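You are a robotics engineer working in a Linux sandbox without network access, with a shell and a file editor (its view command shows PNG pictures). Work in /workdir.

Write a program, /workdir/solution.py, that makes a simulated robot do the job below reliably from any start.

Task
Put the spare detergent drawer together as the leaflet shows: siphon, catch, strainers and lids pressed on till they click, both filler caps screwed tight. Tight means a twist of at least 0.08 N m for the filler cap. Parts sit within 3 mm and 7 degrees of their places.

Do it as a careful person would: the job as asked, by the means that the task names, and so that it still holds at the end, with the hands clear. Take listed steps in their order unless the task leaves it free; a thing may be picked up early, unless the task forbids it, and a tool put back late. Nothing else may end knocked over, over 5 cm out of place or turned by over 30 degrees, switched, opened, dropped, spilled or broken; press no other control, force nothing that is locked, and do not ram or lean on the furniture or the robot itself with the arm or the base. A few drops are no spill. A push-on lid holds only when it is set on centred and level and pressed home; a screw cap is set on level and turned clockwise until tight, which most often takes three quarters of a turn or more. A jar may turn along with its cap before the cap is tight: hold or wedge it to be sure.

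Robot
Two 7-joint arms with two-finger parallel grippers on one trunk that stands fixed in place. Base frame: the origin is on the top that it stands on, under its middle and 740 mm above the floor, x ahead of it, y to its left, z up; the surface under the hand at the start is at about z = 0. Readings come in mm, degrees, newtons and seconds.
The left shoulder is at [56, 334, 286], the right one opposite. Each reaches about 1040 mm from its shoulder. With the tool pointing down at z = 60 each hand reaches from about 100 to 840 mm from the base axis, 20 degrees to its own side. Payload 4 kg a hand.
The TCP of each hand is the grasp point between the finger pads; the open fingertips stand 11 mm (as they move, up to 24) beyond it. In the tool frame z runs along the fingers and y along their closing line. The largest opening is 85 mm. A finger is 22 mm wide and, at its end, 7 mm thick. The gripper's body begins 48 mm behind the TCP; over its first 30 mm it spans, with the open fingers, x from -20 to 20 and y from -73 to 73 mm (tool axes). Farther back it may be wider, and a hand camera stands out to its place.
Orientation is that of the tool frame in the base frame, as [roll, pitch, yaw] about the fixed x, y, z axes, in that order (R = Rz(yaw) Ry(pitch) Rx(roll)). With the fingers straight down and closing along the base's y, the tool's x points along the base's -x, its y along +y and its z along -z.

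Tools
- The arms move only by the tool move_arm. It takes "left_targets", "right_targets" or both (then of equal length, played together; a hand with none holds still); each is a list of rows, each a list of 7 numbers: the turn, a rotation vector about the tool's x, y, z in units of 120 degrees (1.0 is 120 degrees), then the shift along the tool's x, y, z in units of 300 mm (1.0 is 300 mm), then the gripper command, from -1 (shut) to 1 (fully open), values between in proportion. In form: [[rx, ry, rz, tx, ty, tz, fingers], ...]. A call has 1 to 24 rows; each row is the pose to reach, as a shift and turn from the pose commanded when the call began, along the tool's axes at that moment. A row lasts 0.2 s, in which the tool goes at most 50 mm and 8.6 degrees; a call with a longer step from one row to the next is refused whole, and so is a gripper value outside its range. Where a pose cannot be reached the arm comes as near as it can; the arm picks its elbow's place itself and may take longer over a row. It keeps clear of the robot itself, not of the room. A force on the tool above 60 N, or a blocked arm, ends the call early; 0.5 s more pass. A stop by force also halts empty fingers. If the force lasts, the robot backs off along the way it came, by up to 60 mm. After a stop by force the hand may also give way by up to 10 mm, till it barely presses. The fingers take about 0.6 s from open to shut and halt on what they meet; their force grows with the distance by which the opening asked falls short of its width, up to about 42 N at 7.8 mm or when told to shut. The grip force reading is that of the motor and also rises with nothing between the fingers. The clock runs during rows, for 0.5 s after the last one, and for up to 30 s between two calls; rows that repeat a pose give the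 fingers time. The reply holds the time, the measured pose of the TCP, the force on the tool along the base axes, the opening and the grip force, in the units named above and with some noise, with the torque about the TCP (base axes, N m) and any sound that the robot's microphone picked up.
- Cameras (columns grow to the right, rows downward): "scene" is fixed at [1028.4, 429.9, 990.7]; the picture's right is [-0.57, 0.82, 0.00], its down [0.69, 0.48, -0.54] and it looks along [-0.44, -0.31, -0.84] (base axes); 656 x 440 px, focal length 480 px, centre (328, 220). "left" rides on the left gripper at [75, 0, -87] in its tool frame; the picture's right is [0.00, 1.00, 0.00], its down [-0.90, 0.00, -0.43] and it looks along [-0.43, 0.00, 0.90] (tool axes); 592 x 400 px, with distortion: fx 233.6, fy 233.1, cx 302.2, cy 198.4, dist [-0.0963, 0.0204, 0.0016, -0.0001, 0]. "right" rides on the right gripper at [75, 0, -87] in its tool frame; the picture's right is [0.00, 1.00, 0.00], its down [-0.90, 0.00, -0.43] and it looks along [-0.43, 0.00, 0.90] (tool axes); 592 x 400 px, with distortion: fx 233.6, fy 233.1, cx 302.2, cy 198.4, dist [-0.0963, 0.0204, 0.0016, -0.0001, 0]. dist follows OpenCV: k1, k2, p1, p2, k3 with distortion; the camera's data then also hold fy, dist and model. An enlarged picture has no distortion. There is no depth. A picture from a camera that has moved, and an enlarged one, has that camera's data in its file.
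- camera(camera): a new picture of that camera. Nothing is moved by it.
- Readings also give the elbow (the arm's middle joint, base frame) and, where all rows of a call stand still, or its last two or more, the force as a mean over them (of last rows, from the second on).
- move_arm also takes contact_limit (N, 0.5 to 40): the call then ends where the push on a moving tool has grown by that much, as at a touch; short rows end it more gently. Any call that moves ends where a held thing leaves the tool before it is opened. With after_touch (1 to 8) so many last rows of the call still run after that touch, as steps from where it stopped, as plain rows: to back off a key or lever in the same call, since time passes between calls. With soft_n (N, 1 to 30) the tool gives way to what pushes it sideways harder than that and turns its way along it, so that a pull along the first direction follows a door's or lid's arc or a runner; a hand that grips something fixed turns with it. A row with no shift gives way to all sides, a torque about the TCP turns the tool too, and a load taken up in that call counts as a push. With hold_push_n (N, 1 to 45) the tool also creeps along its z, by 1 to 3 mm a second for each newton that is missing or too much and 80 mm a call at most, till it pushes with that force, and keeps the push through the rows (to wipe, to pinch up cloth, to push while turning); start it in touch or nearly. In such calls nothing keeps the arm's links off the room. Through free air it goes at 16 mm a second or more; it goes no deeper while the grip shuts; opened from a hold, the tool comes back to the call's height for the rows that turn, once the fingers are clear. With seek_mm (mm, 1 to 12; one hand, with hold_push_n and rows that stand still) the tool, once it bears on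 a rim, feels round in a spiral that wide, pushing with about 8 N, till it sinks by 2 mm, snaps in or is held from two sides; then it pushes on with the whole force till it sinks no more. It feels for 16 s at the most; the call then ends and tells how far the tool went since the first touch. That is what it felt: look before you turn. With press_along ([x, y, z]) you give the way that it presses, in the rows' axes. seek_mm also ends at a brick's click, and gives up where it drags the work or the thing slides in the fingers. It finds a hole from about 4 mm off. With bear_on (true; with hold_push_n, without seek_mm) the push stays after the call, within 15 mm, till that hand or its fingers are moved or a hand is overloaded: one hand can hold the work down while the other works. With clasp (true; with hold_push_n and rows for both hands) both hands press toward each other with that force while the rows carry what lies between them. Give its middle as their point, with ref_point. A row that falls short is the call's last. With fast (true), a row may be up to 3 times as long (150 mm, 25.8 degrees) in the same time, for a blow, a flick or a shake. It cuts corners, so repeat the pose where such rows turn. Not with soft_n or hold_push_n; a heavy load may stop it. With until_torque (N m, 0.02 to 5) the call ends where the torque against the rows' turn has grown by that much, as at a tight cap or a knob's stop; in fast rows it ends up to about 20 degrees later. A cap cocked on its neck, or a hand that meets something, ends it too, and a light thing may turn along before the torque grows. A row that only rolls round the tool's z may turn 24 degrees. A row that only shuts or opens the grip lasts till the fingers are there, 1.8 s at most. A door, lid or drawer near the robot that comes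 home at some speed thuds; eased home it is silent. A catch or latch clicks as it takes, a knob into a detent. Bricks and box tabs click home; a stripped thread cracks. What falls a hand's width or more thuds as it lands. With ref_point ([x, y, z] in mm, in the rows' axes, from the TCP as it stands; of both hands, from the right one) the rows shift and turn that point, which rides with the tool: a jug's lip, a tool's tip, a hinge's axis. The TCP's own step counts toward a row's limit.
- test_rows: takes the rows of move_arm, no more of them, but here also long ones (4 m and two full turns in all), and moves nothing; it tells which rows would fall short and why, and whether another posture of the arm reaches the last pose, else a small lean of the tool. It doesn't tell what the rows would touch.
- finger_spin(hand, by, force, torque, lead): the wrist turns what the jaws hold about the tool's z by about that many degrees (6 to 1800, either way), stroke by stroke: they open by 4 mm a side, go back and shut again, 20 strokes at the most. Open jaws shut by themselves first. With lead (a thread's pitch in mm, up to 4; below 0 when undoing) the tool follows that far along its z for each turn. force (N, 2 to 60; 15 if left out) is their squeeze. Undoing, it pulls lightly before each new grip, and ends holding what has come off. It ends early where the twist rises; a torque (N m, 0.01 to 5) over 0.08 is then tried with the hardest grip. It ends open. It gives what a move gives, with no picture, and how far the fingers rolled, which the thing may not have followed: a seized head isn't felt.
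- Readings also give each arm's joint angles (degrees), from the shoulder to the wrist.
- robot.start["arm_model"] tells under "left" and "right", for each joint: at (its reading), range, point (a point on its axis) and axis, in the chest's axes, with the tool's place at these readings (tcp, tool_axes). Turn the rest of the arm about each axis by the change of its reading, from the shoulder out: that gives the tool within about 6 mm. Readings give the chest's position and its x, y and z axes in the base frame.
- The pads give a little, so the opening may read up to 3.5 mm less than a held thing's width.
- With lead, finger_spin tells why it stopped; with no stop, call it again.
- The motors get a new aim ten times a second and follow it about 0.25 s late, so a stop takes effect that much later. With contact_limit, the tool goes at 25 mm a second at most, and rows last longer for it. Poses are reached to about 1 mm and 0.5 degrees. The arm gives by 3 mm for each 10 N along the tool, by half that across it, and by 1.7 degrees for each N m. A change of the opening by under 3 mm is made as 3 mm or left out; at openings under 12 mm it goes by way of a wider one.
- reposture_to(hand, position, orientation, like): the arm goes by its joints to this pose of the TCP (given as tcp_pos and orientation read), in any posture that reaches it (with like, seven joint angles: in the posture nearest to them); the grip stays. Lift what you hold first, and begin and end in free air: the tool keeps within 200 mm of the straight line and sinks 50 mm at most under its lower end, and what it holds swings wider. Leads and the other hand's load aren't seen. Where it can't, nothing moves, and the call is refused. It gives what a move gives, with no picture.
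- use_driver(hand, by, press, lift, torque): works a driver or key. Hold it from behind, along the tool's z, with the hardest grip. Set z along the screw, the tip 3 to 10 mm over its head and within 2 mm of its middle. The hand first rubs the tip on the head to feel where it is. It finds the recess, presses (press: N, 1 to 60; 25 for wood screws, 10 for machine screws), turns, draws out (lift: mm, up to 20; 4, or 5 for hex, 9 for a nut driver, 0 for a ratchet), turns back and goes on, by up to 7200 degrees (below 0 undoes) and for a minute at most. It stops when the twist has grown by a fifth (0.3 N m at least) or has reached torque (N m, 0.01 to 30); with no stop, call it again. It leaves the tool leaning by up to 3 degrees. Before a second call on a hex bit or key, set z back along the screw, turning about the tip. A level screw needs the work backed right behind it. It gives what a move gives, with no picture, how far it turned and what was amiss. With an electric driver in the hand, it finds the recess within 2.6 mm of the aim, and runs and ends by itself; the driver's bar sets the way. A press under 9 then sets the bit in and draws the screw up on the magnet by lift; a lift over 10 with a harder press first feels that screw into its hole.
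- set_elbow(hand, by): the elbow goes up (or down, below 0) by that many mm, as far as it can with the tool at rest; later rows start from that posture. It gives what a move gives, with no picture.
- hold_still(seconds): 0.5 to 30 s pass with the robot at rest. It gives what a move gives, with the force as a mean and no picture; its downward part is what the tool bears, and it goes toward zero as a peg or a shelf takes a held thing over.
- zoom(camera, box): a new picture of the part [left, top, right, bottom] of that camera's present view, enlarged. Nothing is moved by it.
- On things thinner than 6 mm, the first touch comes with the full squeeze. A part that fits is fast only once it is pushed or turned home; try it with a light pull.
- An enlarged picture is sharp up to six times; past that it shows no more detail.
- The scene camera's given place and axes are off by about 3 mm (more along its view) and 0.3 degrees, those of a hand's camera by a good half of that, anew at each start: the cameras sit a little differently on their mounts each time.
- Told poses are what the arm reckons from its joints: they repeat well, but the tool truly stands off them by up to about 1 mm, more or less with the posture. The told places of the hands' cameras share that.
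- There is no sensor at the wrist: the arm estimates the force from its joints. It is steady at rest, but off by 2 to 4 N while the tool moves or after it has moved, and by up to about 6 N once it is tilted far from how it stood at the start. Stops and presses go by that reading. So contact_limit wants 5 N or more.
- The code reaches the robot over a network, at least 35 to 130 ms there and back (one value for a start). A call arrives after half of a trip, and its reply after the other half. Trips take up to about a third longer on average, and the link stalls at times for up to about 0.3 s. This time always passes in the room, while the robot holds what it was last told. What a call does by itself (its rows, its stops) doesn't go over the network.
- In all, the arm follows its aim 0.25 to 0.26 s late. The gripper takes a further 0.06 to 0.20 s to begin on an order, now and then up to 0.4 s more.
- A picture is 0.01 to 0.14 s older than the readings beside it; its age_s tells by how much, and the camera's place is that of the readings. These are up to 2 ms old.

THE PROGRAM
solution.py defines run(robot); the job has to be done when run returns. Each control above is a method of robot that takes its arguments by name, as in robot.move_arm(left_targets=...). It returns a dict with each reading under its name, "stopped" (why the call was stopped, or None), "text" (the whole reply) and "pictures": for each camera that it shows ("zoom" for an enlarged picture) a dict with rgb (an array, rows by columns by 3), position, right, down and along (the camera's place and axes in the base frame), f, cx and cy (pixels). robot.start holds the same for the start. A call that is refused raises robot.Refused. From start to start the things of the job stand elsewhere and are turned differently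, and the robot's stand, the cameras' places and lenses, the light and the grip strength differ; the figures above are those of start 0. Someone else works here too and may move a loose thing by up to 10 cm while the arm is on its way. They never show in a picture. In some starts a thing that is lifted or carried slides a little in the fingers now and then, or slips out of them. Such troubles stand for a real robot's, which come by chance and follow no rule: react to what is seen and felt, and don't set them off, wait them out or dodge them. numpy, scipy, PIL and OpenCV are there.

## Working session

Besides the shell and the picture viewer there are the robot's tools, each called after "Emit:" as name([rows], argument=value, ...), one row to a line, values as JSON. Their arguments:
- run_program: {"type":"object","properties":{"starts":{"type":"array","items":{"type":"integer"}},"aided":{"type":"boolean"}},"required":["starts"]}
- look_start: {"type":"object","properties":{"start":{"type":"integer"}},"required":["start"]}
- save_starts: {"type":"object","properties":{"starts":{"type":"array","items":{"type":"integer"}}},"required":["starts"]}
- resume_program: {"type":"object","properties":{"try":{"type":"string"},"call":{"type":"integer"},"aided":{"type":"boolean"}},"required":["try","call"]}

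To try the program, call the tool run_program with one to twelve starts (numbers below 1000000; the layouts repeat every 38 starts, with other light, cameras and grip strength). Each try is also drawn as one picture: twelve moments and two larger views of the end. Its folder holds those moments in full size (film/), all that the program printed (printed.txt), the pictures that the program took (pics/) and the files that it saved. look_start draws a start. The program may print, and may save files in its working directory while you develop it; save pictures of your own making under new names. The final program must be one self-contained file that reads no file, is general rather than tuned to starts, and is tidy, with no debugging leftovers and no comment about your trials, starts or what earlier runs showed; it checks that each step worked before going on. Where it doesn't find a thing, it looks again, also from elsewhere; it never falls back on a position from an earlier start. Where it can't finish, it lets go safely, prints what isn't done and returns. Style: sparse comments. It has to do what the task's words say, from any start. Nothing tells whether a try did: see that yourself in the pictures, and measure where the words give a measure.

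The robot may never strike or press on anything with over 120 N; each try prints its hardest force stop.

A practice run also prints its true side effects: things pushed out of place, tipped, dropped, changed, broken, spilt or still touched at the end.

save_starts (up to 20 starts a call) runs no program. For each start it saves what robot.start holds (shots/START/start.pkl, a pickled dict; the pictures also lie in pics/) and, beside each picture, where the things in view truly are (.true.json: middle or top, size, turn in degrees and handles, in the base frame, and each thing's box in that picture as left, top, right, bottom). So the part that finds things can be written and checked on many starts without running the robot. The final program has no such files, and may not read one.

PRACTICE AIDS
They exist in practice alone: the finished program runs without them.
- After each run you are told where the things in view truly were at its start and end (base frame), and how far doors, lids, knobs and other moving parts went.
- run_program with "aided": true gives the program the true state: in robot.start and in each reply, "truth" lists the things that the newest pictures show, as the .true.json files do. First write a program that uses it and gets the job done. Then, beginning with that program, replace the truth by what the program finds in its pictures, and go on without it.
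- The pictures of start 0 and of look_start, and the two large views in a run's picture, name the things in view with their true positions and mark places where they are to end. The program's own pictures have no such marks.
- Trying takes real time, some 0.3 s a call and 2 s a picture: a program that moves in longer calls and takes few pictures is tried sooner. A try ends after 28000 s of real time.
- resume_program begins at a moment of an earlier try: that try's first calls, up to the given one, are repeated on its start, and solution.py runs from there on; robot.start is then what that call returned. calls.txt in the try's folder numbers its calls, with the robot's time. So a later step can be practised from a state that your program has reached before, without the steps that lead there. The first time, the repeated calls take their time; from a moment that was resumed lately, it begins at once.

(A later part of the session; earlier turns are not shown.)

```bash
cd /workdir && cat > t35.py <<'EOF'
exec(open('/workdir/dev/off.py').read())
R,a,b,k=sys.argv[1],float(sys.argv[2]),float(sys.argv[3]),int(sys.argv[4])
L=[l.split() for l in open(R+'/calls.txt')]; pm=picmap(R)
sel=[(int(l[0]),float(l[1])) for i,l in enumerate(L) if l[3]=='zoom' and a<float(l[1])<b and L[i-1][3]!='zoom']
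sel=sel[::max(1,int(np.ceil(len(sel)/k)))]
ims=[]
for n,t in sel:
    m=n+1 if json.load(open(pm[n]))['f']<300 and n+1 in pm and len(sys.argv)<6 else n
    im=cv2.resize(cv2.imread(pm[m][:-4]+'png'),(296,200),interpolation=cv2.INTER_AREA); im=(255*(im/255)**.75).astype(np.uint8)
    cv2.putText(im,f'#{m} {t:.0f}s',(4,14),0,.5,(0,255,255),1); ims.append(im)
while len(ims)%5: ims.append(np.zeros_like(ims[0]))
cv2.imwrite('/tmp/m.png',np.vstack([np.hstack(ims[i:i+5]) for i in range(0,len(ims),5)]))
EOF
python3 t35.py runs/045_start475 225 800 25
```

```text
(no output)
```

View /tmp/m.png

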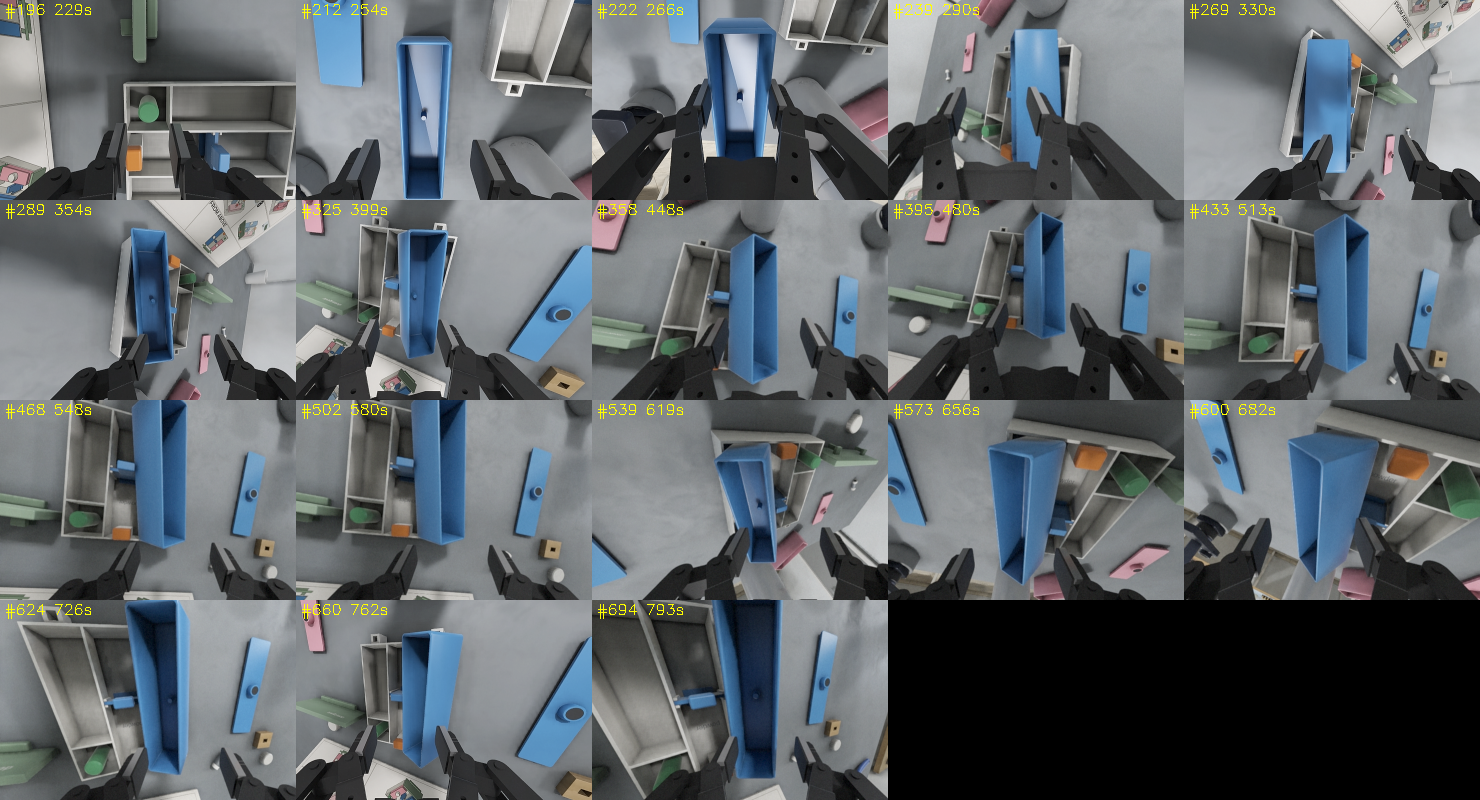

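```bash
cd /workdir && sed -n '220,240p' runs/045_start475/calls.txt | tr '\n' '|'; echo; grep "#.* \(take\|insert\) " runs/046_start475/log.txt | head -12; grep "#.* \(take\|insert\|hand_over\) " runs/046_start457/log.txt | head -10; python3 t35.py runs/045_start457 130 330 15; cat > dev/e19.py <<'EOF'
# resume a clean try after a drop, with the state of another try of the same start
def run(robot):
    now=robot.start; job=restore(robot,STATE); _T[0]=now.get('time',0); _CALLS[0]=CALL
    for h in job.hands: h.read(now); h.aim=h.T; h.set_fingers(h.opening if h.opening<84 else 85)
    p=next(p for p in job.parts if not p.fast)
    for h in job.hands: h.load=None
    p.forget(); p.last_seen=job.hands[HAND].T[:3,3]
    try: job.recover(p); job.bring(p); print('OK',p.name)
    except Exception: log(traceback.format_exc()[-700:]); print('FAIL')
    pickle.dump(_ALL,open('truth.pkl','wb'))
EOF
```

```text
220 264.5 s move_arm|221 265.7 s move_arm|222 265.9 s zoom|223 268.9 s reposture_to|224 271.3 s reposture_to|225 271.4 s zoom|226 272.6 s zoom|227 273.4 s zoom|228 274.8 s zoom|229 275.4 s zoom|230 276.0 s zoom|231 277.4 s zoom|232 277.9 s zoom|233 278.5 s zoom|234 279.8 s zoom|235 285.4 s reposture_to|236 288.7 s reposture_to|237 289.5 s move_arm|238 289.6 s zoom|239 290.9 s zoom|240 291.6 s zoom|
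  41.8 #74 take powder flap cost 4 left
  64.9 #86 insert powder flap
  84.0 #103 take release catch cost 16 left
 125.2 #130 insert release catch
 149.8 #150 take siphon cap cost 16 right
 184.7 #179 insert siphon cap
 210.0 #198 take detergent tank cost 15 right
 221.1 #208 take detergent tank cost 5 left
 245.5 #223 insert detergent tank
 261.6 #240 take softener tank cost 9 right
 282.9 #254 insert softener tank
 303.4 #272 take strainer of the detergent tank cost 14 right
  36.0 #79 take powder flap cost 3 right
  59.0 #94 insert powder flap
  73.4 #111 take release catch cost 17 right
  89.0 #125 hand_over release catch
 106.5 #137 insert release catch
 137.4 #160 take siphon cap cost 13 right
 155.9 #172 hand_over siphon cap
 180.6 #185 insert siphon cap
 211.1 #206 take detergent tank cost 4 right
 237.2 #222 insert detergent tank
```

View /tmp/m.png

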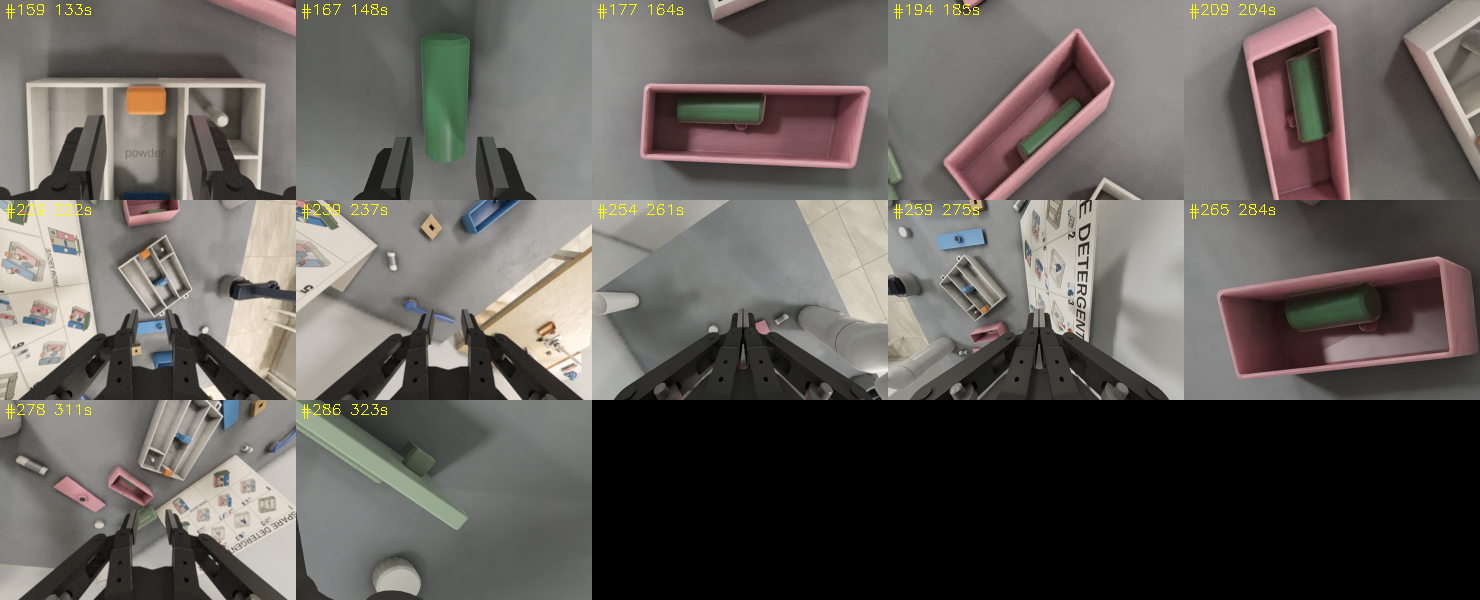

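```bash
cd /workdir && sed -n '168,178p' runs/045_start457/calls.txt | tr '\n' '|'; printf 'CALL=224; HAND=0\n' > /tmp/x.py; python3 - <<'EOF'
s=open('/workdir/dev/e18.py').read(); open('/workdir/dev/e20.py','w').write(s[:s.index('def run(robot)')])
EOF
printf 'CALL=224; HAND=0; _MAXT=620\n' > /tmp/x.py; python3 dev/build.py dev/spy.py dev/e20.py dev/e19.py /tmp/x.py runs/046_start475/state0223.pkl
```

```text
168 148.7 s move_arm|169 150.4 s move_arm|170 151.6 s move_arm|171 152.7 s move_arm|172 152.8 s zoom|173 156.4 s reposture_to|174 160.2 s reposture_to|175 163.6 s reposture_to|176 163.7 s zoom|177 165.7 s zoom|178 166.1 s zoom|
```

Emit:
resume_program(try="045_start475", call=224, aided=true)

```text
start 475: the program ran to its end; ended at 408 s after 107 calls; force stops 0; side effects: none; picture: runs/047_start475/film.png
truly, at the start (base frame, mm): detergent drawer tray middle [283.0, -342.0, 23.0], turned -90.0 degrees; powder flap middle [281.0, 60.0, 32.0], turned -60.0 degrees; drawer front middle [373.0, -540.0, 37.0], turned -90.0 degrees; detergent tank middle [131.0, -191.0, 30.0], turned 94.0 degrees; softener tank middle [28.0, -470.0, 30.0], turned 48.0 degrees; siphon cap middle [295.0, -551.0, 11.0], turned 32.0 degrees; release catch middle [48.0, -77.0, 9.0], turned -132.0 degrees; strainer middle [423.0, -139.0, 9.0], turned -36.0 degrees; detergent tank lid middle [260.0, -91.0, 11.0], turned 89.0 degrees; filler cap middle [438.0, 13.0, 8.0], turned 176.0 degrees; strainer middle [257.0, -741.0, 9.0], turned 32.0 degrees; softener tank lid middle [166.0, -607.0, 11.0], turned 96.0 degrees; filler cap middle [435.0, -557.0, 8.0], turned -143.0 degrees; catch block middle [378.0, -20.0, 9.0], turned -90.0 degrees; leaflet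 middle [598.0, -401.0, 133.0], turned -90.0 degrees; dish brush middle [598.0, 180.0, 20.0], turned -82.0 degrees
truly, at the end (base frame, mm): detergent drawer tray middle [281.0, -338.0, 23.0], turned -89.0 degrees; powder flap middle [280.0, -339.0, 36.0], turned -89.0 degrees; drawer front middle [373.0, -540.0, 37.0], turned -90.0 degrees; detergent tank middle [289.0, -282.0, 34.0], turned 91.0 degrees; softener tank middle [28.0, -470.0, 30.0], turned 48.0 degrees; siphon cap middle [362.0, -394.0, 36.0], turned -75.0 degrees; release catch middle [378.0, -337.0, 45.0], turned 92.0 degrees; strainer middle [423.0, -139.0, 9.0], turned -36.0 degrees; detergent tank lid middle [260.0, -91.0, 11.0], turned 89.0 degrees; filler cap middle [438.0, 13.0, 8.0], turned 176.0 degrees; strainer middle [257.0, -741.0, 9.0], turned 32.0 degrees; softener tank lid middle [166.0, -607.0, 11.0], turned 96.0 degrees; filler cap middle [435.0, -557.0, 8.0], turned -143.0 degrees; catch block middle [378.0, -20.0, 9.0], turned -90.0 degrees; leaflet middle [598.0, -401.0, 133.0], turned -90.0 degrees
OK detergent tank
```

```bash
cd /workdir && ./lg 047_start475 200 | grep -v "check_\| load \| drawer s=\|cont=" | head -50; python3 - <<'EOF'
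L=[l.split() for l in open('/workdir/runs/045_start475/calls.txt')]
s='';prev=None
for l in L[224:700]:
    c={'zoom':'z','move_arm':'m','reposture_to':'R'}.get(l[3],'?')
    if c!='z' and prev=='z': s+=f' [{l[0]}:{float(l[1]):.0f}]'
    s+=c; prev=c
print(s)
EOF
```

```text
 271.3 #224 recover detergent tank
 271.3 #224 search
 275.2 scan left detergent t:0.83
 275.2 LIES detergent ta [ 280.2 -295 69.3] tilt 43 TRUE ([280.0, -296.0, 71.0], 44, [19.0, 123.0])
 275.2 #235 take detergent tank cost 7 right
 289.0 scan right detergent t:+0.75 d=[-0.4 -1.1 1.6] a=0
 302.8 fit1 low s=0.78 w=0.73 d=[-1.4 -1 1.3]
 309.1 #256 insert detergent tank
 309.1 #256 make_way left
 327.6 #271 hold=12 off [ 0.5 0.5 33.2] F [ 1 -1.6 10.2] M [0.1, 0.28, 0.17] o 52.4
 329.2 #272 hold=1 off [-0.1 -0.1 33.1] F [0.9 1.4 0.2] M [-0.21, 0.01, 0.23] o 52.4
 329.2 TROUBLE the detergent tank sticks on its way in
 329.2 #272 recover detergent tank
 331.9 #274 insert detergent tank
 344.0 #287 hold=12 off [-0.1 0.2 33 ] F [-0.4 -1.3 11.1] M [0.1, 0.43, 0.05] o 52.4
 345.6 #288 hold=1 off [ 0 0 33.3] F [2.5 0.2 0.5] M [-0.02, 0.3, 0.08] o 52.4
 345.6 TROUBLE the detergent tank sticks on its way in
 345.6 #288 recover detergent tank
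 348.3 #290 set_down detergent tank cost 16 right
 348.3 #290 make_way left
 365.2 LIES detergent ta [240 20 30] tilt 0 TRUE ([291.0, -278.0, 88.0], 16, [52.0, 124.0])
 365.2 #296 take detergent tank cost 4 left
 365.2 #296 make_way right
 373.0 scan left detergent t:+0.89 d=[-1.8 4.1 -0.1] a=0
 383.4 fit16 low s=0.89 w=0.89 d=[-0.5 -0.4 0 ]
 389.4 #314 insert detergent tank
 406.9 fit26 insert detergent tank s=0.85 n=0.58 d=[0.7 -0.4 0.2] r=[0.1 0.1 0.1]
zzzzzzzzzz [235:285]RRmzzzzzzzzzzzz [250:302]RRRmzzzzzzzzzzzz [266:329]Rmzzzzzzzzzz [278:342]mmz [281:345]mmmmmRmzzzzzzzzzzzzzzzzz [305:374]RRmzzzzzzzzzzzzzz [322:398]Rmzzzzzzzzzzzzzzz [339:416]RRmzzzzzzzzzzzzz [355:447]Rmzzzzzzzzzzzzzzzzzz [375:462]Rmzzzzzzzzzzzzzzz [392:479]Rmzzzzzzzzzzzzzzzzzz [412:495]Rmzzzzzzzzzzzzzzzz [430:512]Rmzzzzzzzzzzzzzzz [447:529]RRmzzzzzzzzzzzzzzz [465:547]Rmzzzzzzzzzzzzzzz [482:564]Rmzzzzzzzzzzzzzzz [499:580]Rmzzzzzzzzzzzzzz [515:595]Rmzzzzzzzzzzzzzzzzzz [535:613]RRmzzzzzzzzzzzzz [551:633]RRmzzzzzzzzzzzzzzz [569:652]RRmzzzzzzzzzzzz [584:668]Rmzzzzzzzzzzzz [598:680]mmz [601:684]mmmmmRRRmzzzzzzzzz [619:713]RRRmzzzzzzzzzzzzzzzz [639:740]Rmzzzzzzzzzzzzz [654:753]RRRRmzzzzzzzzzzzz [671:773]RRmzzzzzzzzzzzzzzzzzz [692:790]mmz [695:794]mmmmmR
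```

```bash
cd /workdir && cat > dev/replay.py <<'EOF'
# offline scans on the pictures of a try
exec(open('/workdir/dev/off.py').read())
fit=_fit; Sight.scan=_scan; Sight.identify=_ident
def groups(R,a,b):
    L=[l.split() for l in open(R+'/calls.txt')]; G=[]
    for i,l in enumerate(L):
        if l[3]=='zoom' and a<=int(l[0])<=b:
            if L[i-1][3]!='zoom' or not G: G.append([])
            G[-1].append(int(l[0]))
    return G
def rig(job,R,zs,hand,op=58):
    views=[View(pic(R,n),hand.mount,balance=hand.balance) for n in zs]
    hand.T=views[0].told@inverse(CAMERA)
    for v in views: v.blockers=[(finger_shape(int(op)),hand.T)]
    def look(points=None):
        if points is None: return views[0]
        ok=[v for v in views if v.inside(v.project(points.mean(0)[None]),40).all()] or views[:1]
        return max(ok,key=lambda v:(v.inside(v.project(points),-15).sum(),-np.linalg.norm(v.project(points.mean(0))-v.size/2)/50+v.f/100))
    hand.look=look
    return views
def which(job,R,n):
    p=pic(R,n); f=p['f']
    return min(job.hands,key=lambda h:abs(f/h.lens['f']-round(f/h.lens['f'],1))+abs(p['cx']-h.lens['cx'])/100)
def tilt_of(T): return np.degrees(np.arccos(np.clip(T[2,2],-1,1)))
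def sheet(ims,cols=4,sc=.6):
    ims=[cv2.resize(i,None,fx=sc,fy=sc,interpolation=cv2.INTER_AREA) for i in ims]
    while len(ims)%cols: ims.append(np.zeros_like(ims[0]))
    cv2.imwrite('/tmp/m.png',np.vstack([np.hstack(ims[i:i+cols]) for i in range(0,len(ims),cols)]))
EOF
cat > t36.py <<'EOF'
exec(open('/workdir/dev/replay.py').read())
R='runs/045_start475'; job=state('runs/047_start475/state0224.pkl'); part=job.parts[3]; part.tumbled=True
ims=[]
for zs in groups(R,225,470):
    if pic(R,zs[0])['f']>300: continue
    hand=which(job,R,zs[0]); views=rig(job,R,zs,hand); t0=time.process_time()
    job.scan(hand,views[0],[part])
    print(zs[0],hand.name,part.known and (part.middle,round(tilt_of(part.T)),round(part.trust,2)),'%.0fs'%(time.process_time()-t0))
    if part.known: ims.append(draw(hand.look(around(part.shape,part.T,10)),[(part.shape,part.T),(job.tray.shape,job.tray.T)]))
sheet(ims)
EOF
OPENBLAS_NUM_THREADS=1 python3 t36.py
```

```text
225 left (array([ 291.4, -294.8,   74.2]), 118, np.float64(0.49)) 6s
238 left (array([ 297.7, -287.9,   76.2]), 118, np.float64(0.85)) 4s
254 left (array([ 274.8, -291.9,   77.1]), 126, np.float64(0.91)) 6s
268 left (array([ 271.6, -292.9,   77.5]), 127, np.float64(1.79)) 6s
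280 left (array([ 269.5, -292.4,   78.8]), 123, np.float64(2.69)) 6s
288 left False 9s
308 left (array([ 297.5, -290.3,   91.4]), 33, np.float64(0.62)) 8s
324 left (array([ 292.5, -302.3,   79.1]), 29, np.float64(0.6)) 8s
342 left (array([ 284.6, -298.7,   69.5]), 99, np.float64(0.53)) 8s
357 left (array([ 298.6, -302.5,   83. ]), 147, np.float64(0.69)) 6s
377 left (array([ 302.5, -303.5,   84.1]), 142, np.float64(1.28)) 8s
394 left (array([ 295. , -301.7,   90.3]), 78, np.float64(0.61)) 7s
414 left (array([ 317.2, -299.4,   89.6]), 72, np.float64(0.6)) 7s
432 left (array([ 319.6, -308.8,   90.7]), 91, np.float64(0.65)) 8s
450 left (array([ 316.9, -304.5,   89.3]), 83, np.float64(1.22)) 7s
467 left (array([ 277.4, -315.9,   95.3]), 88, np.float64(0.73)) 7s
```

View /tmp/m.png

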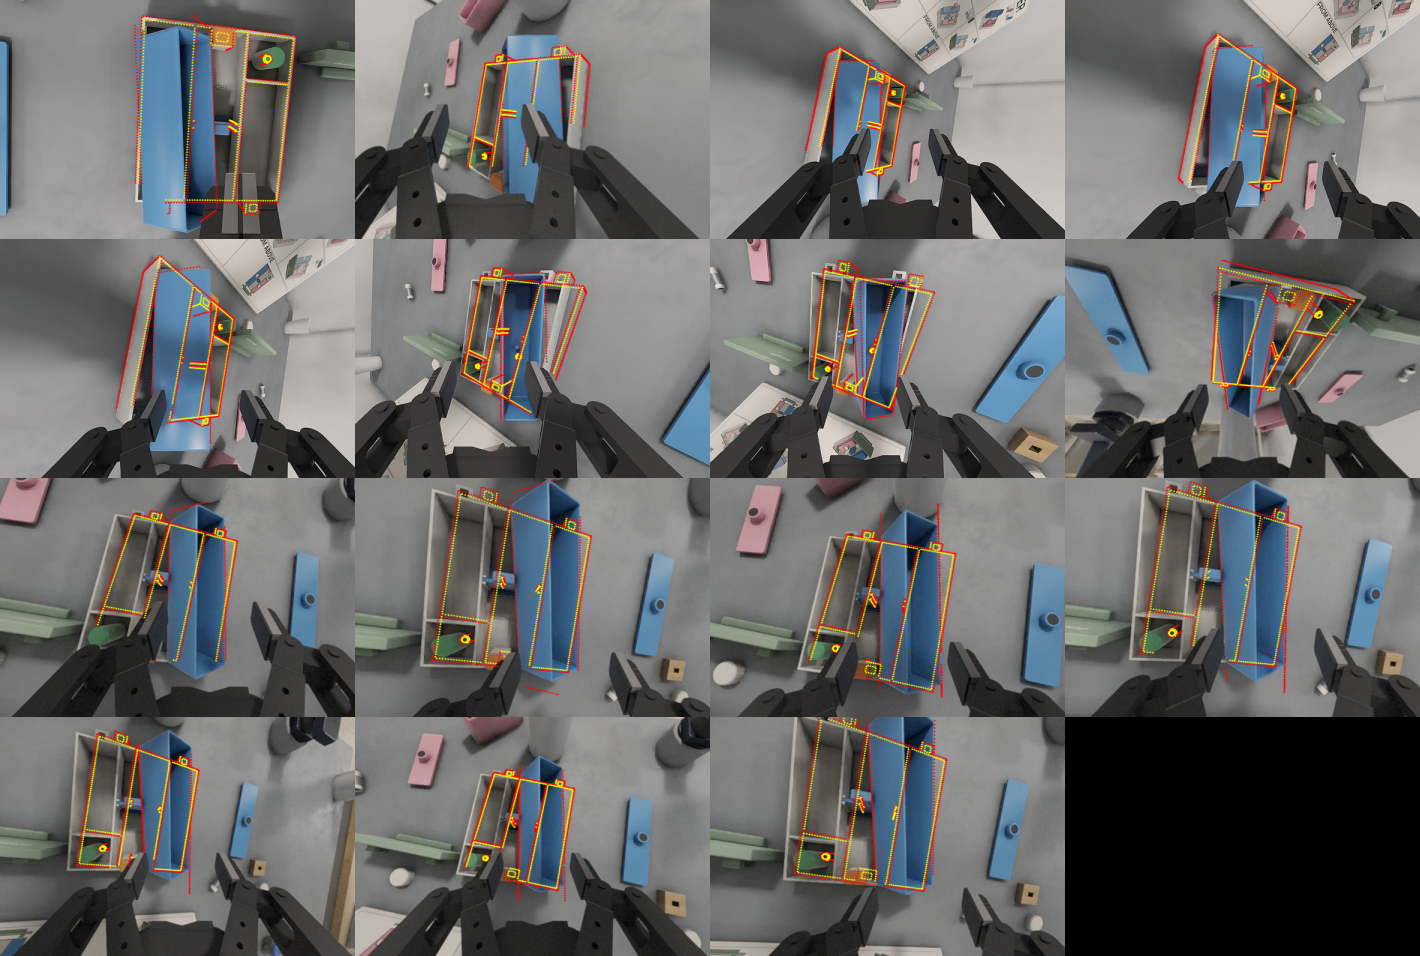

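```bash
cd /workdir && python3 - <<'EOF'
import sys; sys.path.insert(0,'dev')
from sub import sub
sub('src/g_search.py','''def hollowness(kind, T, view, others):''','''def hollowness(kind, T, view, others, least_facing):''',"@ facing > 0.3)]","@ facing > least_facing)]")
sub('src/h_sight.py','''        own, other = (hollowness(thing.kind, T, views[0], self.room.screens([thing]))
                      for T in (found.T, found.T @ thing.kind.flip))
''','''        own, other = (hollowness(thing.kind, T, views[0], self.room.screens([thing]), facing)
                      for T, facing in ((found.T, 0.45), (found.T @ thing.kind.flip, 0.3)))
''',"if slid.score > found.score + 0.12:","if slid.score > found.score + (0.03 if part.mishaps else 0.12):")
sub('src/i_job.py',"        for _ in range(40):\n            if part.fast:","        for step in range(40):\n            if part.fast:","Planner(self.room, part, failures)","Planner(self.room, part, failures + step // 8)")
EOF
ls -la /tmp/cases.pkl /tmp/r*.pkl; cat dev/cases.py dev/rescore.py dev/truth.py; python3 -c "
import pickle;T=pickle.load(open('runs/047_start475/truth.pkl','rb'));k=sorted(T)[0];print(k,[t for t in T[k] if t['name']=='detergent tank'])"
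```

```text
-rw-r--r-- 1 agent agent 7304397 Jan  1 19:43 /tmp/cases.pkl
-rw-r--r-- 1 agent agent   43996 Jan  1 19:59 /tmp/r0.pkl
-rw-r--r-- 1 agent agent    3598 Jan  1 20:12 /tmp/r1.pkl
# collect scans of tumbled parts from aided stress runs
import glob,re,pickle,sys,os
out=[]
for r in sorted(sum((glob.glob(f'/workdir/runs/{a}*') for a in sys.argv[1:]),[])):
    calls=[(int(l.split()[0]),float(l.split()[1]),l.split()[3]) for l in open(r+'/calls.txt') if l.strip() and l.split()[0].isdigit()]
    truth=pickle.load(open(r+'/truth.pkl','rb')); last=None; part=None; dropped=False; k=0
    for l in open(r+'/log.txt'):
        if m:=re.search(r'DROP (.*) from',l): part=m[1]; k=0
        if m:=re.search(r' #(\d+) (take|search|recover|insert|hand_over|set_down|withdraw) ?(.*?)( cost.*)?$',l):
            last=int(m[1]),m[2]
            if m[2]=='take' and m[3]!=part: part=None
        if part and (m:=re.match(r' *([\d.]+) +(scan (left|right)|fit\d+ low)',l)) and k<6:
            t=float(m[1]); i=max(i for i,c in enumerate(calls) if c[1]<=t+0.05 and c[2]!='zoom'); z=[]
            while i+1<len(calls) and calls[i+1][2]=='zoom': i+=1; z.append(calls[i][0])
            if m[3]: hand=m[3]; k+=1
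            if z and any(n in truth for n in z): out.append(dict(run=r,state=last[0],step=last[1] if m[3] else 'low',hand=hand,part=part,zooms=z,truth=[truth.get(n,[]) for n in z]))
pickle.dump(out,open('/tmp/cases.pkl','wb')); print(len(out))
import pickle,sys,numpy as np,collections
C=pickle.load(open('/tmp/cases.pkl','rb')); R=pickle.load(open(sys.argv[1],'rb')); S=collections.defaultdict(lambda:np.zeros(5,int))
for r in R:
    c=C[r[0]]
    if isinstance(r[1],str): print(r); continue
    name=c['part'].split(' of ')[0].replace('detergent ','').replace('softener ','')
    if r[1] is None: k=3
    else:
        e=np.linalg.norm(r[1]); a=abs(r[2]-r[3])
        if name in('lid',): a=min(a,abs(180-r[2]-r[3])) if 0 else a
        k=0 if e<3.5 and a<4 else 1 if e<8 and a<15 else 2
    S[name][k]+=1
    if len(sys.argv)>2 and k>=int(sys.argv[2]) and (len(sys.argv)<4 or name in sys.argv[3:]): print(r[0],c['run'][-3:],c['step'][:1],name[:7],'LOST' if k==3 else (np.round(r[1]).astype(int).tolist(),round(r[2]),float(round(r[4],2))),r[3],end=' | ')
print()
for n,s in S.items(): print(f'{n:14s} good {s[0]} rough {s[1]} wrong {s[2]} lost {s[3]}')
print('all',sum(S.values())[:4],'time %.1f'%np.mean([r[-1] for r in R if not isinstance(r[1],str)]))
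NAMES={'detergent drawer tray':'tray','powder flap':'flap','drawer front':'front','detergent tank':'detergent tank','softener tank':'softener tank','siphon cap':'siphon','release catch':'catch','strainer':'strainer','detergent tank lid':'detergent lid','filler cap':'cap','softener tank lid':'softener lid','leaflet':'leaflet'}
def true_pose(t,kind):
    R=turn(Z,t['yaw'])@turn(X,t['tilt'])
    n=NAMES[t['name']]
    if n in('siphon','strainer') and t['tilt']==90: R=turn(Z,t['yaw']+(90 if n=='siphon' else -90))@turn(X,90)
    mid=kind.shape.middle.copy()
    return pose(R,np.array(t['centre'])-R@mid)
def from_truth(TT,leaflet,tray,parts):
    key={'detergent drawer tray':'tray','detergent tank lid':'detergent lid','softener tank lid':'softener lid'}
    for t in TT:
        if t['name'] not in NAMES: continue
        n=key.get(t['name'],t['name'])
        for p in [leaflet,tray]+parts:
            if p.name.startswith(n) and not p.known: p.put(true_pose(t,p.kind)); p.first_seen=p.middle; break
226 [{'name': 'detergent tank', 'centre': [280.0, -296.0, 71.0], 'size': [50.0, 192.0, 60.0], 'yaw': 88.0, 'tilt': 44, 'foot_top_z': [19.0, 123.0]}]
```

```bash
cd /workdir && export OPENBLAS_NUM_THREADS=1; python3 -c "
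import pickle,collections;C=pickle.load(open('/tmp/cases.pkl','rb'));print(len(C),collections.Counter(c['run'].split('/')[-1][:3] for c in C))"; ls -d runs/04[0-2]_* runs/03[0-9]_* | while read r; do [ -f $r/truth.pkl ] && echo ${r:5:3}; done | uniq -c; python3 dev/rescore.py /tmp/r0.pkl
```

```text
535 Counter({'037': 535})
     12 037
     12 039

powder flap    good 24 rough 1 wrong 1 lost 8
release catch  good 20 rough 2 wrong 3 lost 1
siphon cap     good 25 rough 1 wrong 0 lost 2
tank           good 35 rough 2 wrong 41 lost 1
strainer       good 43 rough 2 wrong 7 lost 5
lid            good 35 rough 2 wrong 12 lost 0
filler cap     good 36 rough 5 wrong 29 lost 0
drawer front   good 18 rough 4 wrong 6 lost 0
all [236  19  99  17] time 4.5
```

```bash
cd /workdir && cat > dev/epi.py <<'EOF'
# episodes of scans after a drop, replayed offline: python3 dev/epi.py OUT [filters]
exec(open('/workdir/dev/replay.py').read())
import re
def collect(names):
    out=[]
    for r in sorted(sum((glob.glob(f'/workdir/runs/{a}*') for a in names),[])):
        calls=[(int(l.split()[0]),float(l.split()[1]),l.split()[3]) for l in open(r+'/calls.txt') if l.strip() and l.split()[0].isdigit()]
        truth=pickle.load(open(r+'/truth.pkl','rb')); ep=None; last=None
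        for l in open(r+'/log.txt'):
            if m:=re.search(r'DROP (.*) from',l): ep=dict(run=r,part=m[1],state=None,scans=[]); out.append(ep)
            if m:=re.search(r' #(\d+) (take|search|recover|insert|hand_over|set_down|withdraw|work_free) ?(.*?)( cost.*)?$',l):
                if ep and ep['state'] is None and m[2]=='search': ep['state']=int(m[1])
                if ep and (m[2] in('insert','hand_over','set_down','withdraw') or m[2]=='take' and m[3]!=ep['part']): ep=None
                last=m[2]
            if ep and re.search(r'fit\d+ low',l): ep=None
            if ep and (m:=re.match(r' *([\d.]+) +scan (left|right)',l)) and len(ep['scans'])<4:
                t=float(m[1]); i=max(i for i,c in enumerate(calls) if c[1]<=t+0.05 and c[2]!='zoom'); z=[]
                while i+1<len(calls) and calls[i+1][2]=='zoom': i+=1; z.append(calls[i][0])
                if z: ep['scans'].append(dict(hand=m[2],zooms=z,step=last,truth=[t for n in z for t in truth.get(n,[])]))
                if last=='work_free': ep=None
    return [e for e in out if e['state'] and e['scans']]
def short(n): return n.split(' of ')[0].replace('detergent ','').replace('softener ','')
def play(i,ims=None):
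    e=EP[i]; job=state(f"{e['run']}/state{e['state']:04d}.pkl"); part=[p for p in job.parts if p.name==e['part']][0]; part.tumbled=True
    key=part.name.split(' of ')[0].replace(' lid',' tank lid'); others=[p.middle for p in job.parts if p.kind is part.kind and p is not part and p.known]; res=[]
    for s in e['scans']:
        hand=job.hands[s['hand']=='right']; op=hand.opening if s['step']=='search' else np.min(part.kind.grasps.widths)+8
        views=rig(job,e['run'],s['zooms'],hand,op)
        if views[0].f>300: continue
        T=[t for t in s['truth'] if t['name']==key and all(np.linalg.norm(np.array(t['centre'])-o)>9 for o in others)]
        t0=time.process_time(); job.scan(hand,views[0],[part]); dt=time.process_time()-t0
        if not T: continue
        t=T[-1]
        if part.known:
            err=np.linalg.norm(part.middle-t['centre']); a=abs(tilt_of(part.T)-t['tilt'])
            res.append((0 if err<3.5 and a<4 else 1 if err<8 and a<15 else 2,round(err),round(tilt_of(part.T)),t['tilt'],round(float(part.trust),2),dt))
        else: res.append((3,0,0,t['tilt'],0,dt))
        if ims is not None:
            im=draw(hand.look(np.array(t['centre'])+CORNERS*part.shape.reach*.7),[(part.shape,part.T)] if part.known else []); cv2.putText(im,f'{i} {res[-1][:5]}',(4,24),0,.8,(0,255,255),2); ims.append(im)
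    return i,res
def report(R,level=9):
    import collections; S=collections.defaultdict(lambda:np.zeros((2,4),int))
    for i,res in R:
        if not res: continue
        n=short(EP[i]['part']); S[n][0,res[0][0]]+=1; S[n][1,res[-1][0]]+=1
        if res[-1][0]>=level: print(i,EP[i]['run'][-12:].replace('start',''),n,[r[:5] for r in res])
    for n,s in S.items(): print(f'{n:14s} first {s[0]} last {s[1]}')
    print('all',*sum(S.values()),'time %.1f'%np.mean([r[5] for _,res in R for r in res]))
if os.path.exists('/tmp/epi.pkl'): EP=pickle.load(open('/tmp/epi.pkl','rb'))
if __name__=='__main__':
    if sys.argv[1]=='collect': EP=collect(sys.argv[2:]); pickle.dump(EP,open('/tmp/epi.pkl','wb')); print(len(EP),sum(len(e['scans']) for e in EP))
    elif sys.argv[1]=='report': report(pickle.load(open(sys.argv[2],'rb')),int(sys.argv[3]))
    elif sys.argv[1]=='show':
        ims=[]
        for i in sys.argv[2:]: print(play(int(i),ims))
        sheet(ims)
    else:
        from multiprocessing import Pool
        ids=[i for i,e in enumerate(EP) if len(sys.argv)<3 or str(i) in sys.argv[2:] or short(e['part']) in sys.argv[2:]]
        with Pool(2) as P: R=P.map(play,ids,1)
        pickle.dump(R,open(sys.argv[1],'wb')); report(R,2)
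EOF
export OPENBLAS_NUM_THREADS=1; python3 dev/epi.py collect 037 039; cat > dev/e21.py <<'EOF'
# stress: every part is let fall once, near its seat or over a tank or another thing
_rng=np.random.default_rng(); _DROPPED=set(); _P=1.0
_ins=Job.insert
def insert(self,p,give):
    hand=p.base
    if p not in _DROPPED and _rng.uniform()<_P:
        _DROPPED.add(p)
        def tool(h=0.): return shifted(p.home@give.turn[0],h*Z)@inverse(p.local)
        self.travel(hand,tool(give.rise[0]),give.q[0],tool())
        to=(self.tray.middle-p.middle)*(1,1,0)*_rng.uniform(0,1.3)+np.r_[_rng.normal(0,35,2),_rng.uniform(0,40)]
        T=shifted(hand.aim@pose(turn(Z,_rng.normal(0,12))@turn(Y,_rng.normal(0,6))),to)
        q,ok=hand.arm.follow(hand.q,T[None],6)
        if not ok[0] or self.room.gap(hand,q,self.room.tall()+self.room.other_arm(hand,10))[0]<5: T=hand.aim
        rows=self.hands[0].__class__.rows(hand,T,25,2); k=max(len(rows)-4,0)
        for r in rows[k:]: r[6]=min((hand.opening+8)/42.5-1,1)
        log('DROP',p.name,'from',p.middle,'by',to)
        hand.call('move_arm',**{hand.name+'_targets':rows}); hand.feel(hand.T)
        raise Trouble('still held')
    return _ins(self,p,give)
Job.insert=insert
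_T0=[0]; _rec2=Job.recover; _take2=Job.take; _sea=Job.search
def _limit(f):
    def g(self,*a):
        if _T[0]-_T0[0]>520: raise TimeoutError('time')
        return f(self,*a)
    return g
Job.take=_limit(Job.take); Job.search=_limit(Job.search); Job.work_free=_limit(Job.work_free)
def run(robot):
    job=Job(robot); res=''
    try:
        job.survey()
        for p in job.parts:
            _T0[0]=_T[0]
            if p.parent is not job.tray and not p.parent.fast: res+='-'; continue
            try: job.bring(p); res+='+'
            except (Trouble,TimeoutError) as e:
                t=truth_near(p,p.middle if p.known else p.last_seen); res+='F'
                log('FAIL',p.name,e,'TRUE',t and (t['centre'],t['tilt'],t['foot_top_z'])); job.withdraw()
                if 'tank' in p.name and ' of ' not in p.name or res.count('F')>1: break
    except Exception: log(traceback.format_exc()[-900:]); print('CRASH')
    pickle.dump(_ALL,open('truth.pkl','wb')); log('cpu',time.process_time()); print(res)
EOF
time python3 dev/epi.py /tmp/e0.pkl tank lid "drawer front" 2>&1 | tail -40
```

```text
250 578
Still running in the background as job /tmp/bash_jobs.1000/852f6fa1094d (pid 14728).
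```

```bash
cat /tmp/bash_jobs.1000/852f6fa1094d/stdout | cut -c1-150 | tail -28; tail -4 /tmp/bash_jobs.1000/852f6fa1094d/stderr
```

```text
250 578
81 037_172 tank [(2, 8, 97, 69, 0.6), (2, 2, 111, 69, 0.75), (2, 2, 112, 69, 1.6)]
91 037_173 tank [(0, 2, 90, 90, 0.86), (2, 11, 90, 90, 0.8), (2, 10, 90, 90, 1.17), (2, 28, 78, 90, 0.52)]
107 037_175 lid [(0, 1, 0, 0, 0.56), (0, 1, 0, 0, 1.13), (0, 1, 0, 0, 1.8), (2, 8, 169, 0, 2.18)]
154 039_184 tank [(2, 10, 94, 72, 0.76), (2, 24, 158, 72, 0.67), (2, 12, 90, 72, 0.29), (2, 9, 94, 72, 0.83)]
199 039_195 tank [(2, 8, 175, 90, 0.82), (2, 15, 90, 90, 0.64), (2, 18, 167, 90, 0.76), (2, 12, 90, 90, 0.77)]
tank           first [35  2  8  0] last [38  3  4  0]
lid            first [37  2  0  0] last [38  0  1  0]
drawer front   first [23  0  0  0] last [23  0  0  0]
all [95  4  8  0] [99  3  5  0] time 5.6

real	12m42.045s
user	24m32.611s
sys	0m3.734s
```

```bash
cd /workdir && cat > /tmp/ed.py <<'EOF'
import sys; sys.path.insert(0,'dev')
from sub import sub, between
sub('src/b_parts.py',"        self.fast, self.tumbled, self.trust, self.mishaps = False, False, 0.0, 0\n",
"        self.fast, self.tumbled, self.trust, self.mishaps = False, False, 0.0, 0\n        self.glimpses = []  # views of it since it last moved, each with the place where it was seen\n")
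between('src/h_sight.py','    def locate(self','    def calibrate','''    def locate(self, thing, views, start, doubt, **options):
        """Fit a thing that lies near a pose; one that has tumbled may also lean on other things."""
        shift, measure = doubt * probe_depth(thing.kind), functools.partial(self.measure, thing, views, **options)
        flat = spread((shift, shift, 0.2), (0.2, 0.2, 50 * shift / thing.shape.reach))
        fits = [measure(flat, start)]
        if not thing.tumbled:
            return fits[0]
        fits += [measure(spread((shift, shift, lean), 1.5 * lean), start) for lean in (2, 9)]
        fits.sort(key=lambda found: -found.score)
        lying = measure(flat, self.settled(thing, fits[0].T, views[0].eye))
        for found in fits:
            boxes = thing.shape.boxes.at(found.T)
            leans = -8 < boxes.gap(self.room.obstacles(thing))[0] < 3
            alike = (np.abs(found.T - lying.T)[2] < (0.15, 0.15, 0.15, 5)).all()
            if lowest(boxes)[0] > -5 and found.score > lying.score + 0.08 + 0.1 * alike + 0.15 * (not leans):
                return found
        return lying

    def identify(self, thing, views, start, doubt=1.3, **options):
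        """Measure a thing that lies near a pose, and rate the result by edges and colour."""
        found = self.locate(thing, views, start, doubt, **options)
        if self.is_reversed(thing, found, views):
            found = self.locate(thing, views, found.T @ thing.kind.flip, 0.6, **options)
            found.score *= 0.5 if self.is_reversed(thing, found, views) else 1
        return self.rated(thing, found, views)

    def rated(self, thing, found, views):
        found.worth = found.score * stands_out(thing.kind, found.T, views, self.room.screens([thing]))
        return found

    def reconsider(self, thing, found, view):
        """Try a tumbled thing rolled about its long axis, in all the views that have shown it there."""
        middle, axis = apply(found.T, thing.shape.middle), (thing.shape.high - thing.shape.low).argmax()
        earlier = [(seen, T) for seen, T in thing.glimpses
                   if np.linalg.norm(apply(T, thing.shape.middle) - middle) < thing.shape.reach][-2:]
        views, options = [view] + [seen for seen, _ in earlier], {'wobble': 0.7 * bool(earlier)}
        rolls = range(0, 360, 360 if axis == 2 and thing.kind.turns > 4 else 30)
        starts = [twisted(found.T, np.r_[0, 0, 0, np.radians(roll) * found.T[:3, axis]], middle) for roll in rolls]
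        shift = probe_depth(thing.kind)
        fits = [self.rated(thing, self.measure(thing, views, spread((shift, shift, 9), 10), T, **options), views)
                for T in starts + [T for _, T in earlier]]
        fits.sort(key=lambda other: -other.worth)
        best = max((self.identify(thing, views, T, 0.6, **options) for T in (found.T, fits[0].T, fits[:2][-1].T)),
                   key=lambda other: other.worth)
        return best if best.worth > 0.6 * found.worth else found

    def remeasure(self, thing, view):
        """Measure the things next to a tumbled one, which it may have knocked aside."""
        for other in self.things:
            if other.known and other.base is None and not other.tumbled:
                group, shape = self.built() if other is self.tray else ([other], other.shape)
                if thing.shape.boxes.at(thing.T).gap(shape.boxes.at(other.T), 30.0)[0] < 30:
                    stayed, *moved = (fit(shape, other.T, [view], spread((by, by, 0), (0, 0, 40 * by / shape.reach)),
                                          None, self.room.screens(group)) for by in (0.7, 4, 12))
                    best = max(moved, key=lambda found: found.score)
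                    if best.seen > 0.3 and best.score > max(stayed.score + 0.12, 0.45):
                        other.put(best.T)

''')
between('src/h_sight.py','            fits = []\n            for thing, T in guesses:','    def lookout','''            fits = []
            for thing, T in guesses:
                centre = np.round(apply(T, thing.shape.middle) / 20) * 20
                view = close_up(*centre, 50 if thing.shape.reach <= 60 else 110)
                fits.append((self.identify(thing, [view], T), thing.kind, view))
            for found, kind, view in sorted(fits, key=lambda entry: -entry[0].worth * entry[0].seen ** 0.5):
                thing = next((t for t in group if t.kind is kind and not t.known), None)
                if thing and thing.tumbled and found.worth > LIKELY:
                    found = self.reconsider(thing, found, view)
                knocked = thing and thing.tumbled and found.worth > SURE
                shoved = [t for t in self.things if knocked and t.kind.tint is not kind.tint]
                overlap = -kind.shape.boxes.at(found.T).gap(self.room.obstacles(*shoved, clutter=False))[0]
                before = sum(trust for old, T, trust in former if old.kind is kind
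                             and np.linalg.norm(apply(T, kind.shape.middle) - apply(found.T, kind.shape.middle)) < 8)
                if thing and overlap < 8 and (found.worth > LIKELY or before > SURE and found.score > self.SHARP):
                    thing.put(found.T)
                    thing.trust = before + found.worth
                    self.room.take_in(thing)
                    if thing.tumbled:
                        thing.glimpses.append((view, found.T))
                        self.remeasure(thing, whole)

''')
sub('src/i_job.py',"        hand.move(tool(), contact_limit=12)\n        self.close_on(hand, part, width, hand.T[2, :3])","        part.glimpses = []\n        hand.move(tool(), contact_limit=12)\n        self.close_on(hand, part, width, hand.T[2, :3])",
"            hand.approach(shifted(tool, 8 * Z))\n","            part.glimpses = []\n            hand.approach(shifted(tool, 8 * Z))\n")
sub('dev/spy.py',"skip=('seat',","skip=('glimpses','seat',")
sub('dev/spy.py','_QUIET=("identify","calibrate","locate")','_QUIET=("identify","calibrate","locate","reconsider","remeasure")')
EOF
python3 /tmp/ed.py; export OPENBLAS_NUM_THREADS=1; python3 - <<'EOF'
import pickle
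print([(i,[r[0] for r in res]) for i,res in pickle.load(open('/tmp/e0.pkl','rb')) if any(r[0] for r in res)])
EOF
time python3 dev/epi.py /tmp/e1.pkl 81 91 107 154 199 2>&1 | tail -12
```

```text
[(25, [0, 1]), (28, [1, 0]), (48, [2, 0, 0]), (69, [2, 2, 2, 0]), (81, [2, 2, 2]), (91, [0, 2, 2, 2]), (107, [0, 0, 0, 2]), (114, [1, 2, 0]), (123, [1, 0]), (130, [2, 1, 1]), (154, [2, 2, 2, 2]), (176, [0, 0, 1]), (199, [2, 2, 2, 2]), (211, [1, 0, 0, 0]), (223, [2, 0, 0]), (247, [2, 0, 0])]
81 037_172 tank [(2, 5, 86, 69, 0.73), (2, 1, 111, 69, 1.58), (2, 2, 111, 69, 2.38)]
154 039_184 tank [(2, 10, 90, 72, 0.81), (2, 3, 94, 72, 0.66), (2, 2, 94, 72, 1.39), (2, 2, 94, 72, 2.13)]
tank           first [1 0 3 0] last [2 0 2 0]
lid            first [1 0 0 0] last [1 0 0 0]
all [2 0 3 0] [3 0 2 0] time 9.1
real	1m41.227s
user	2m56.579s
sys	0m2.304s
```

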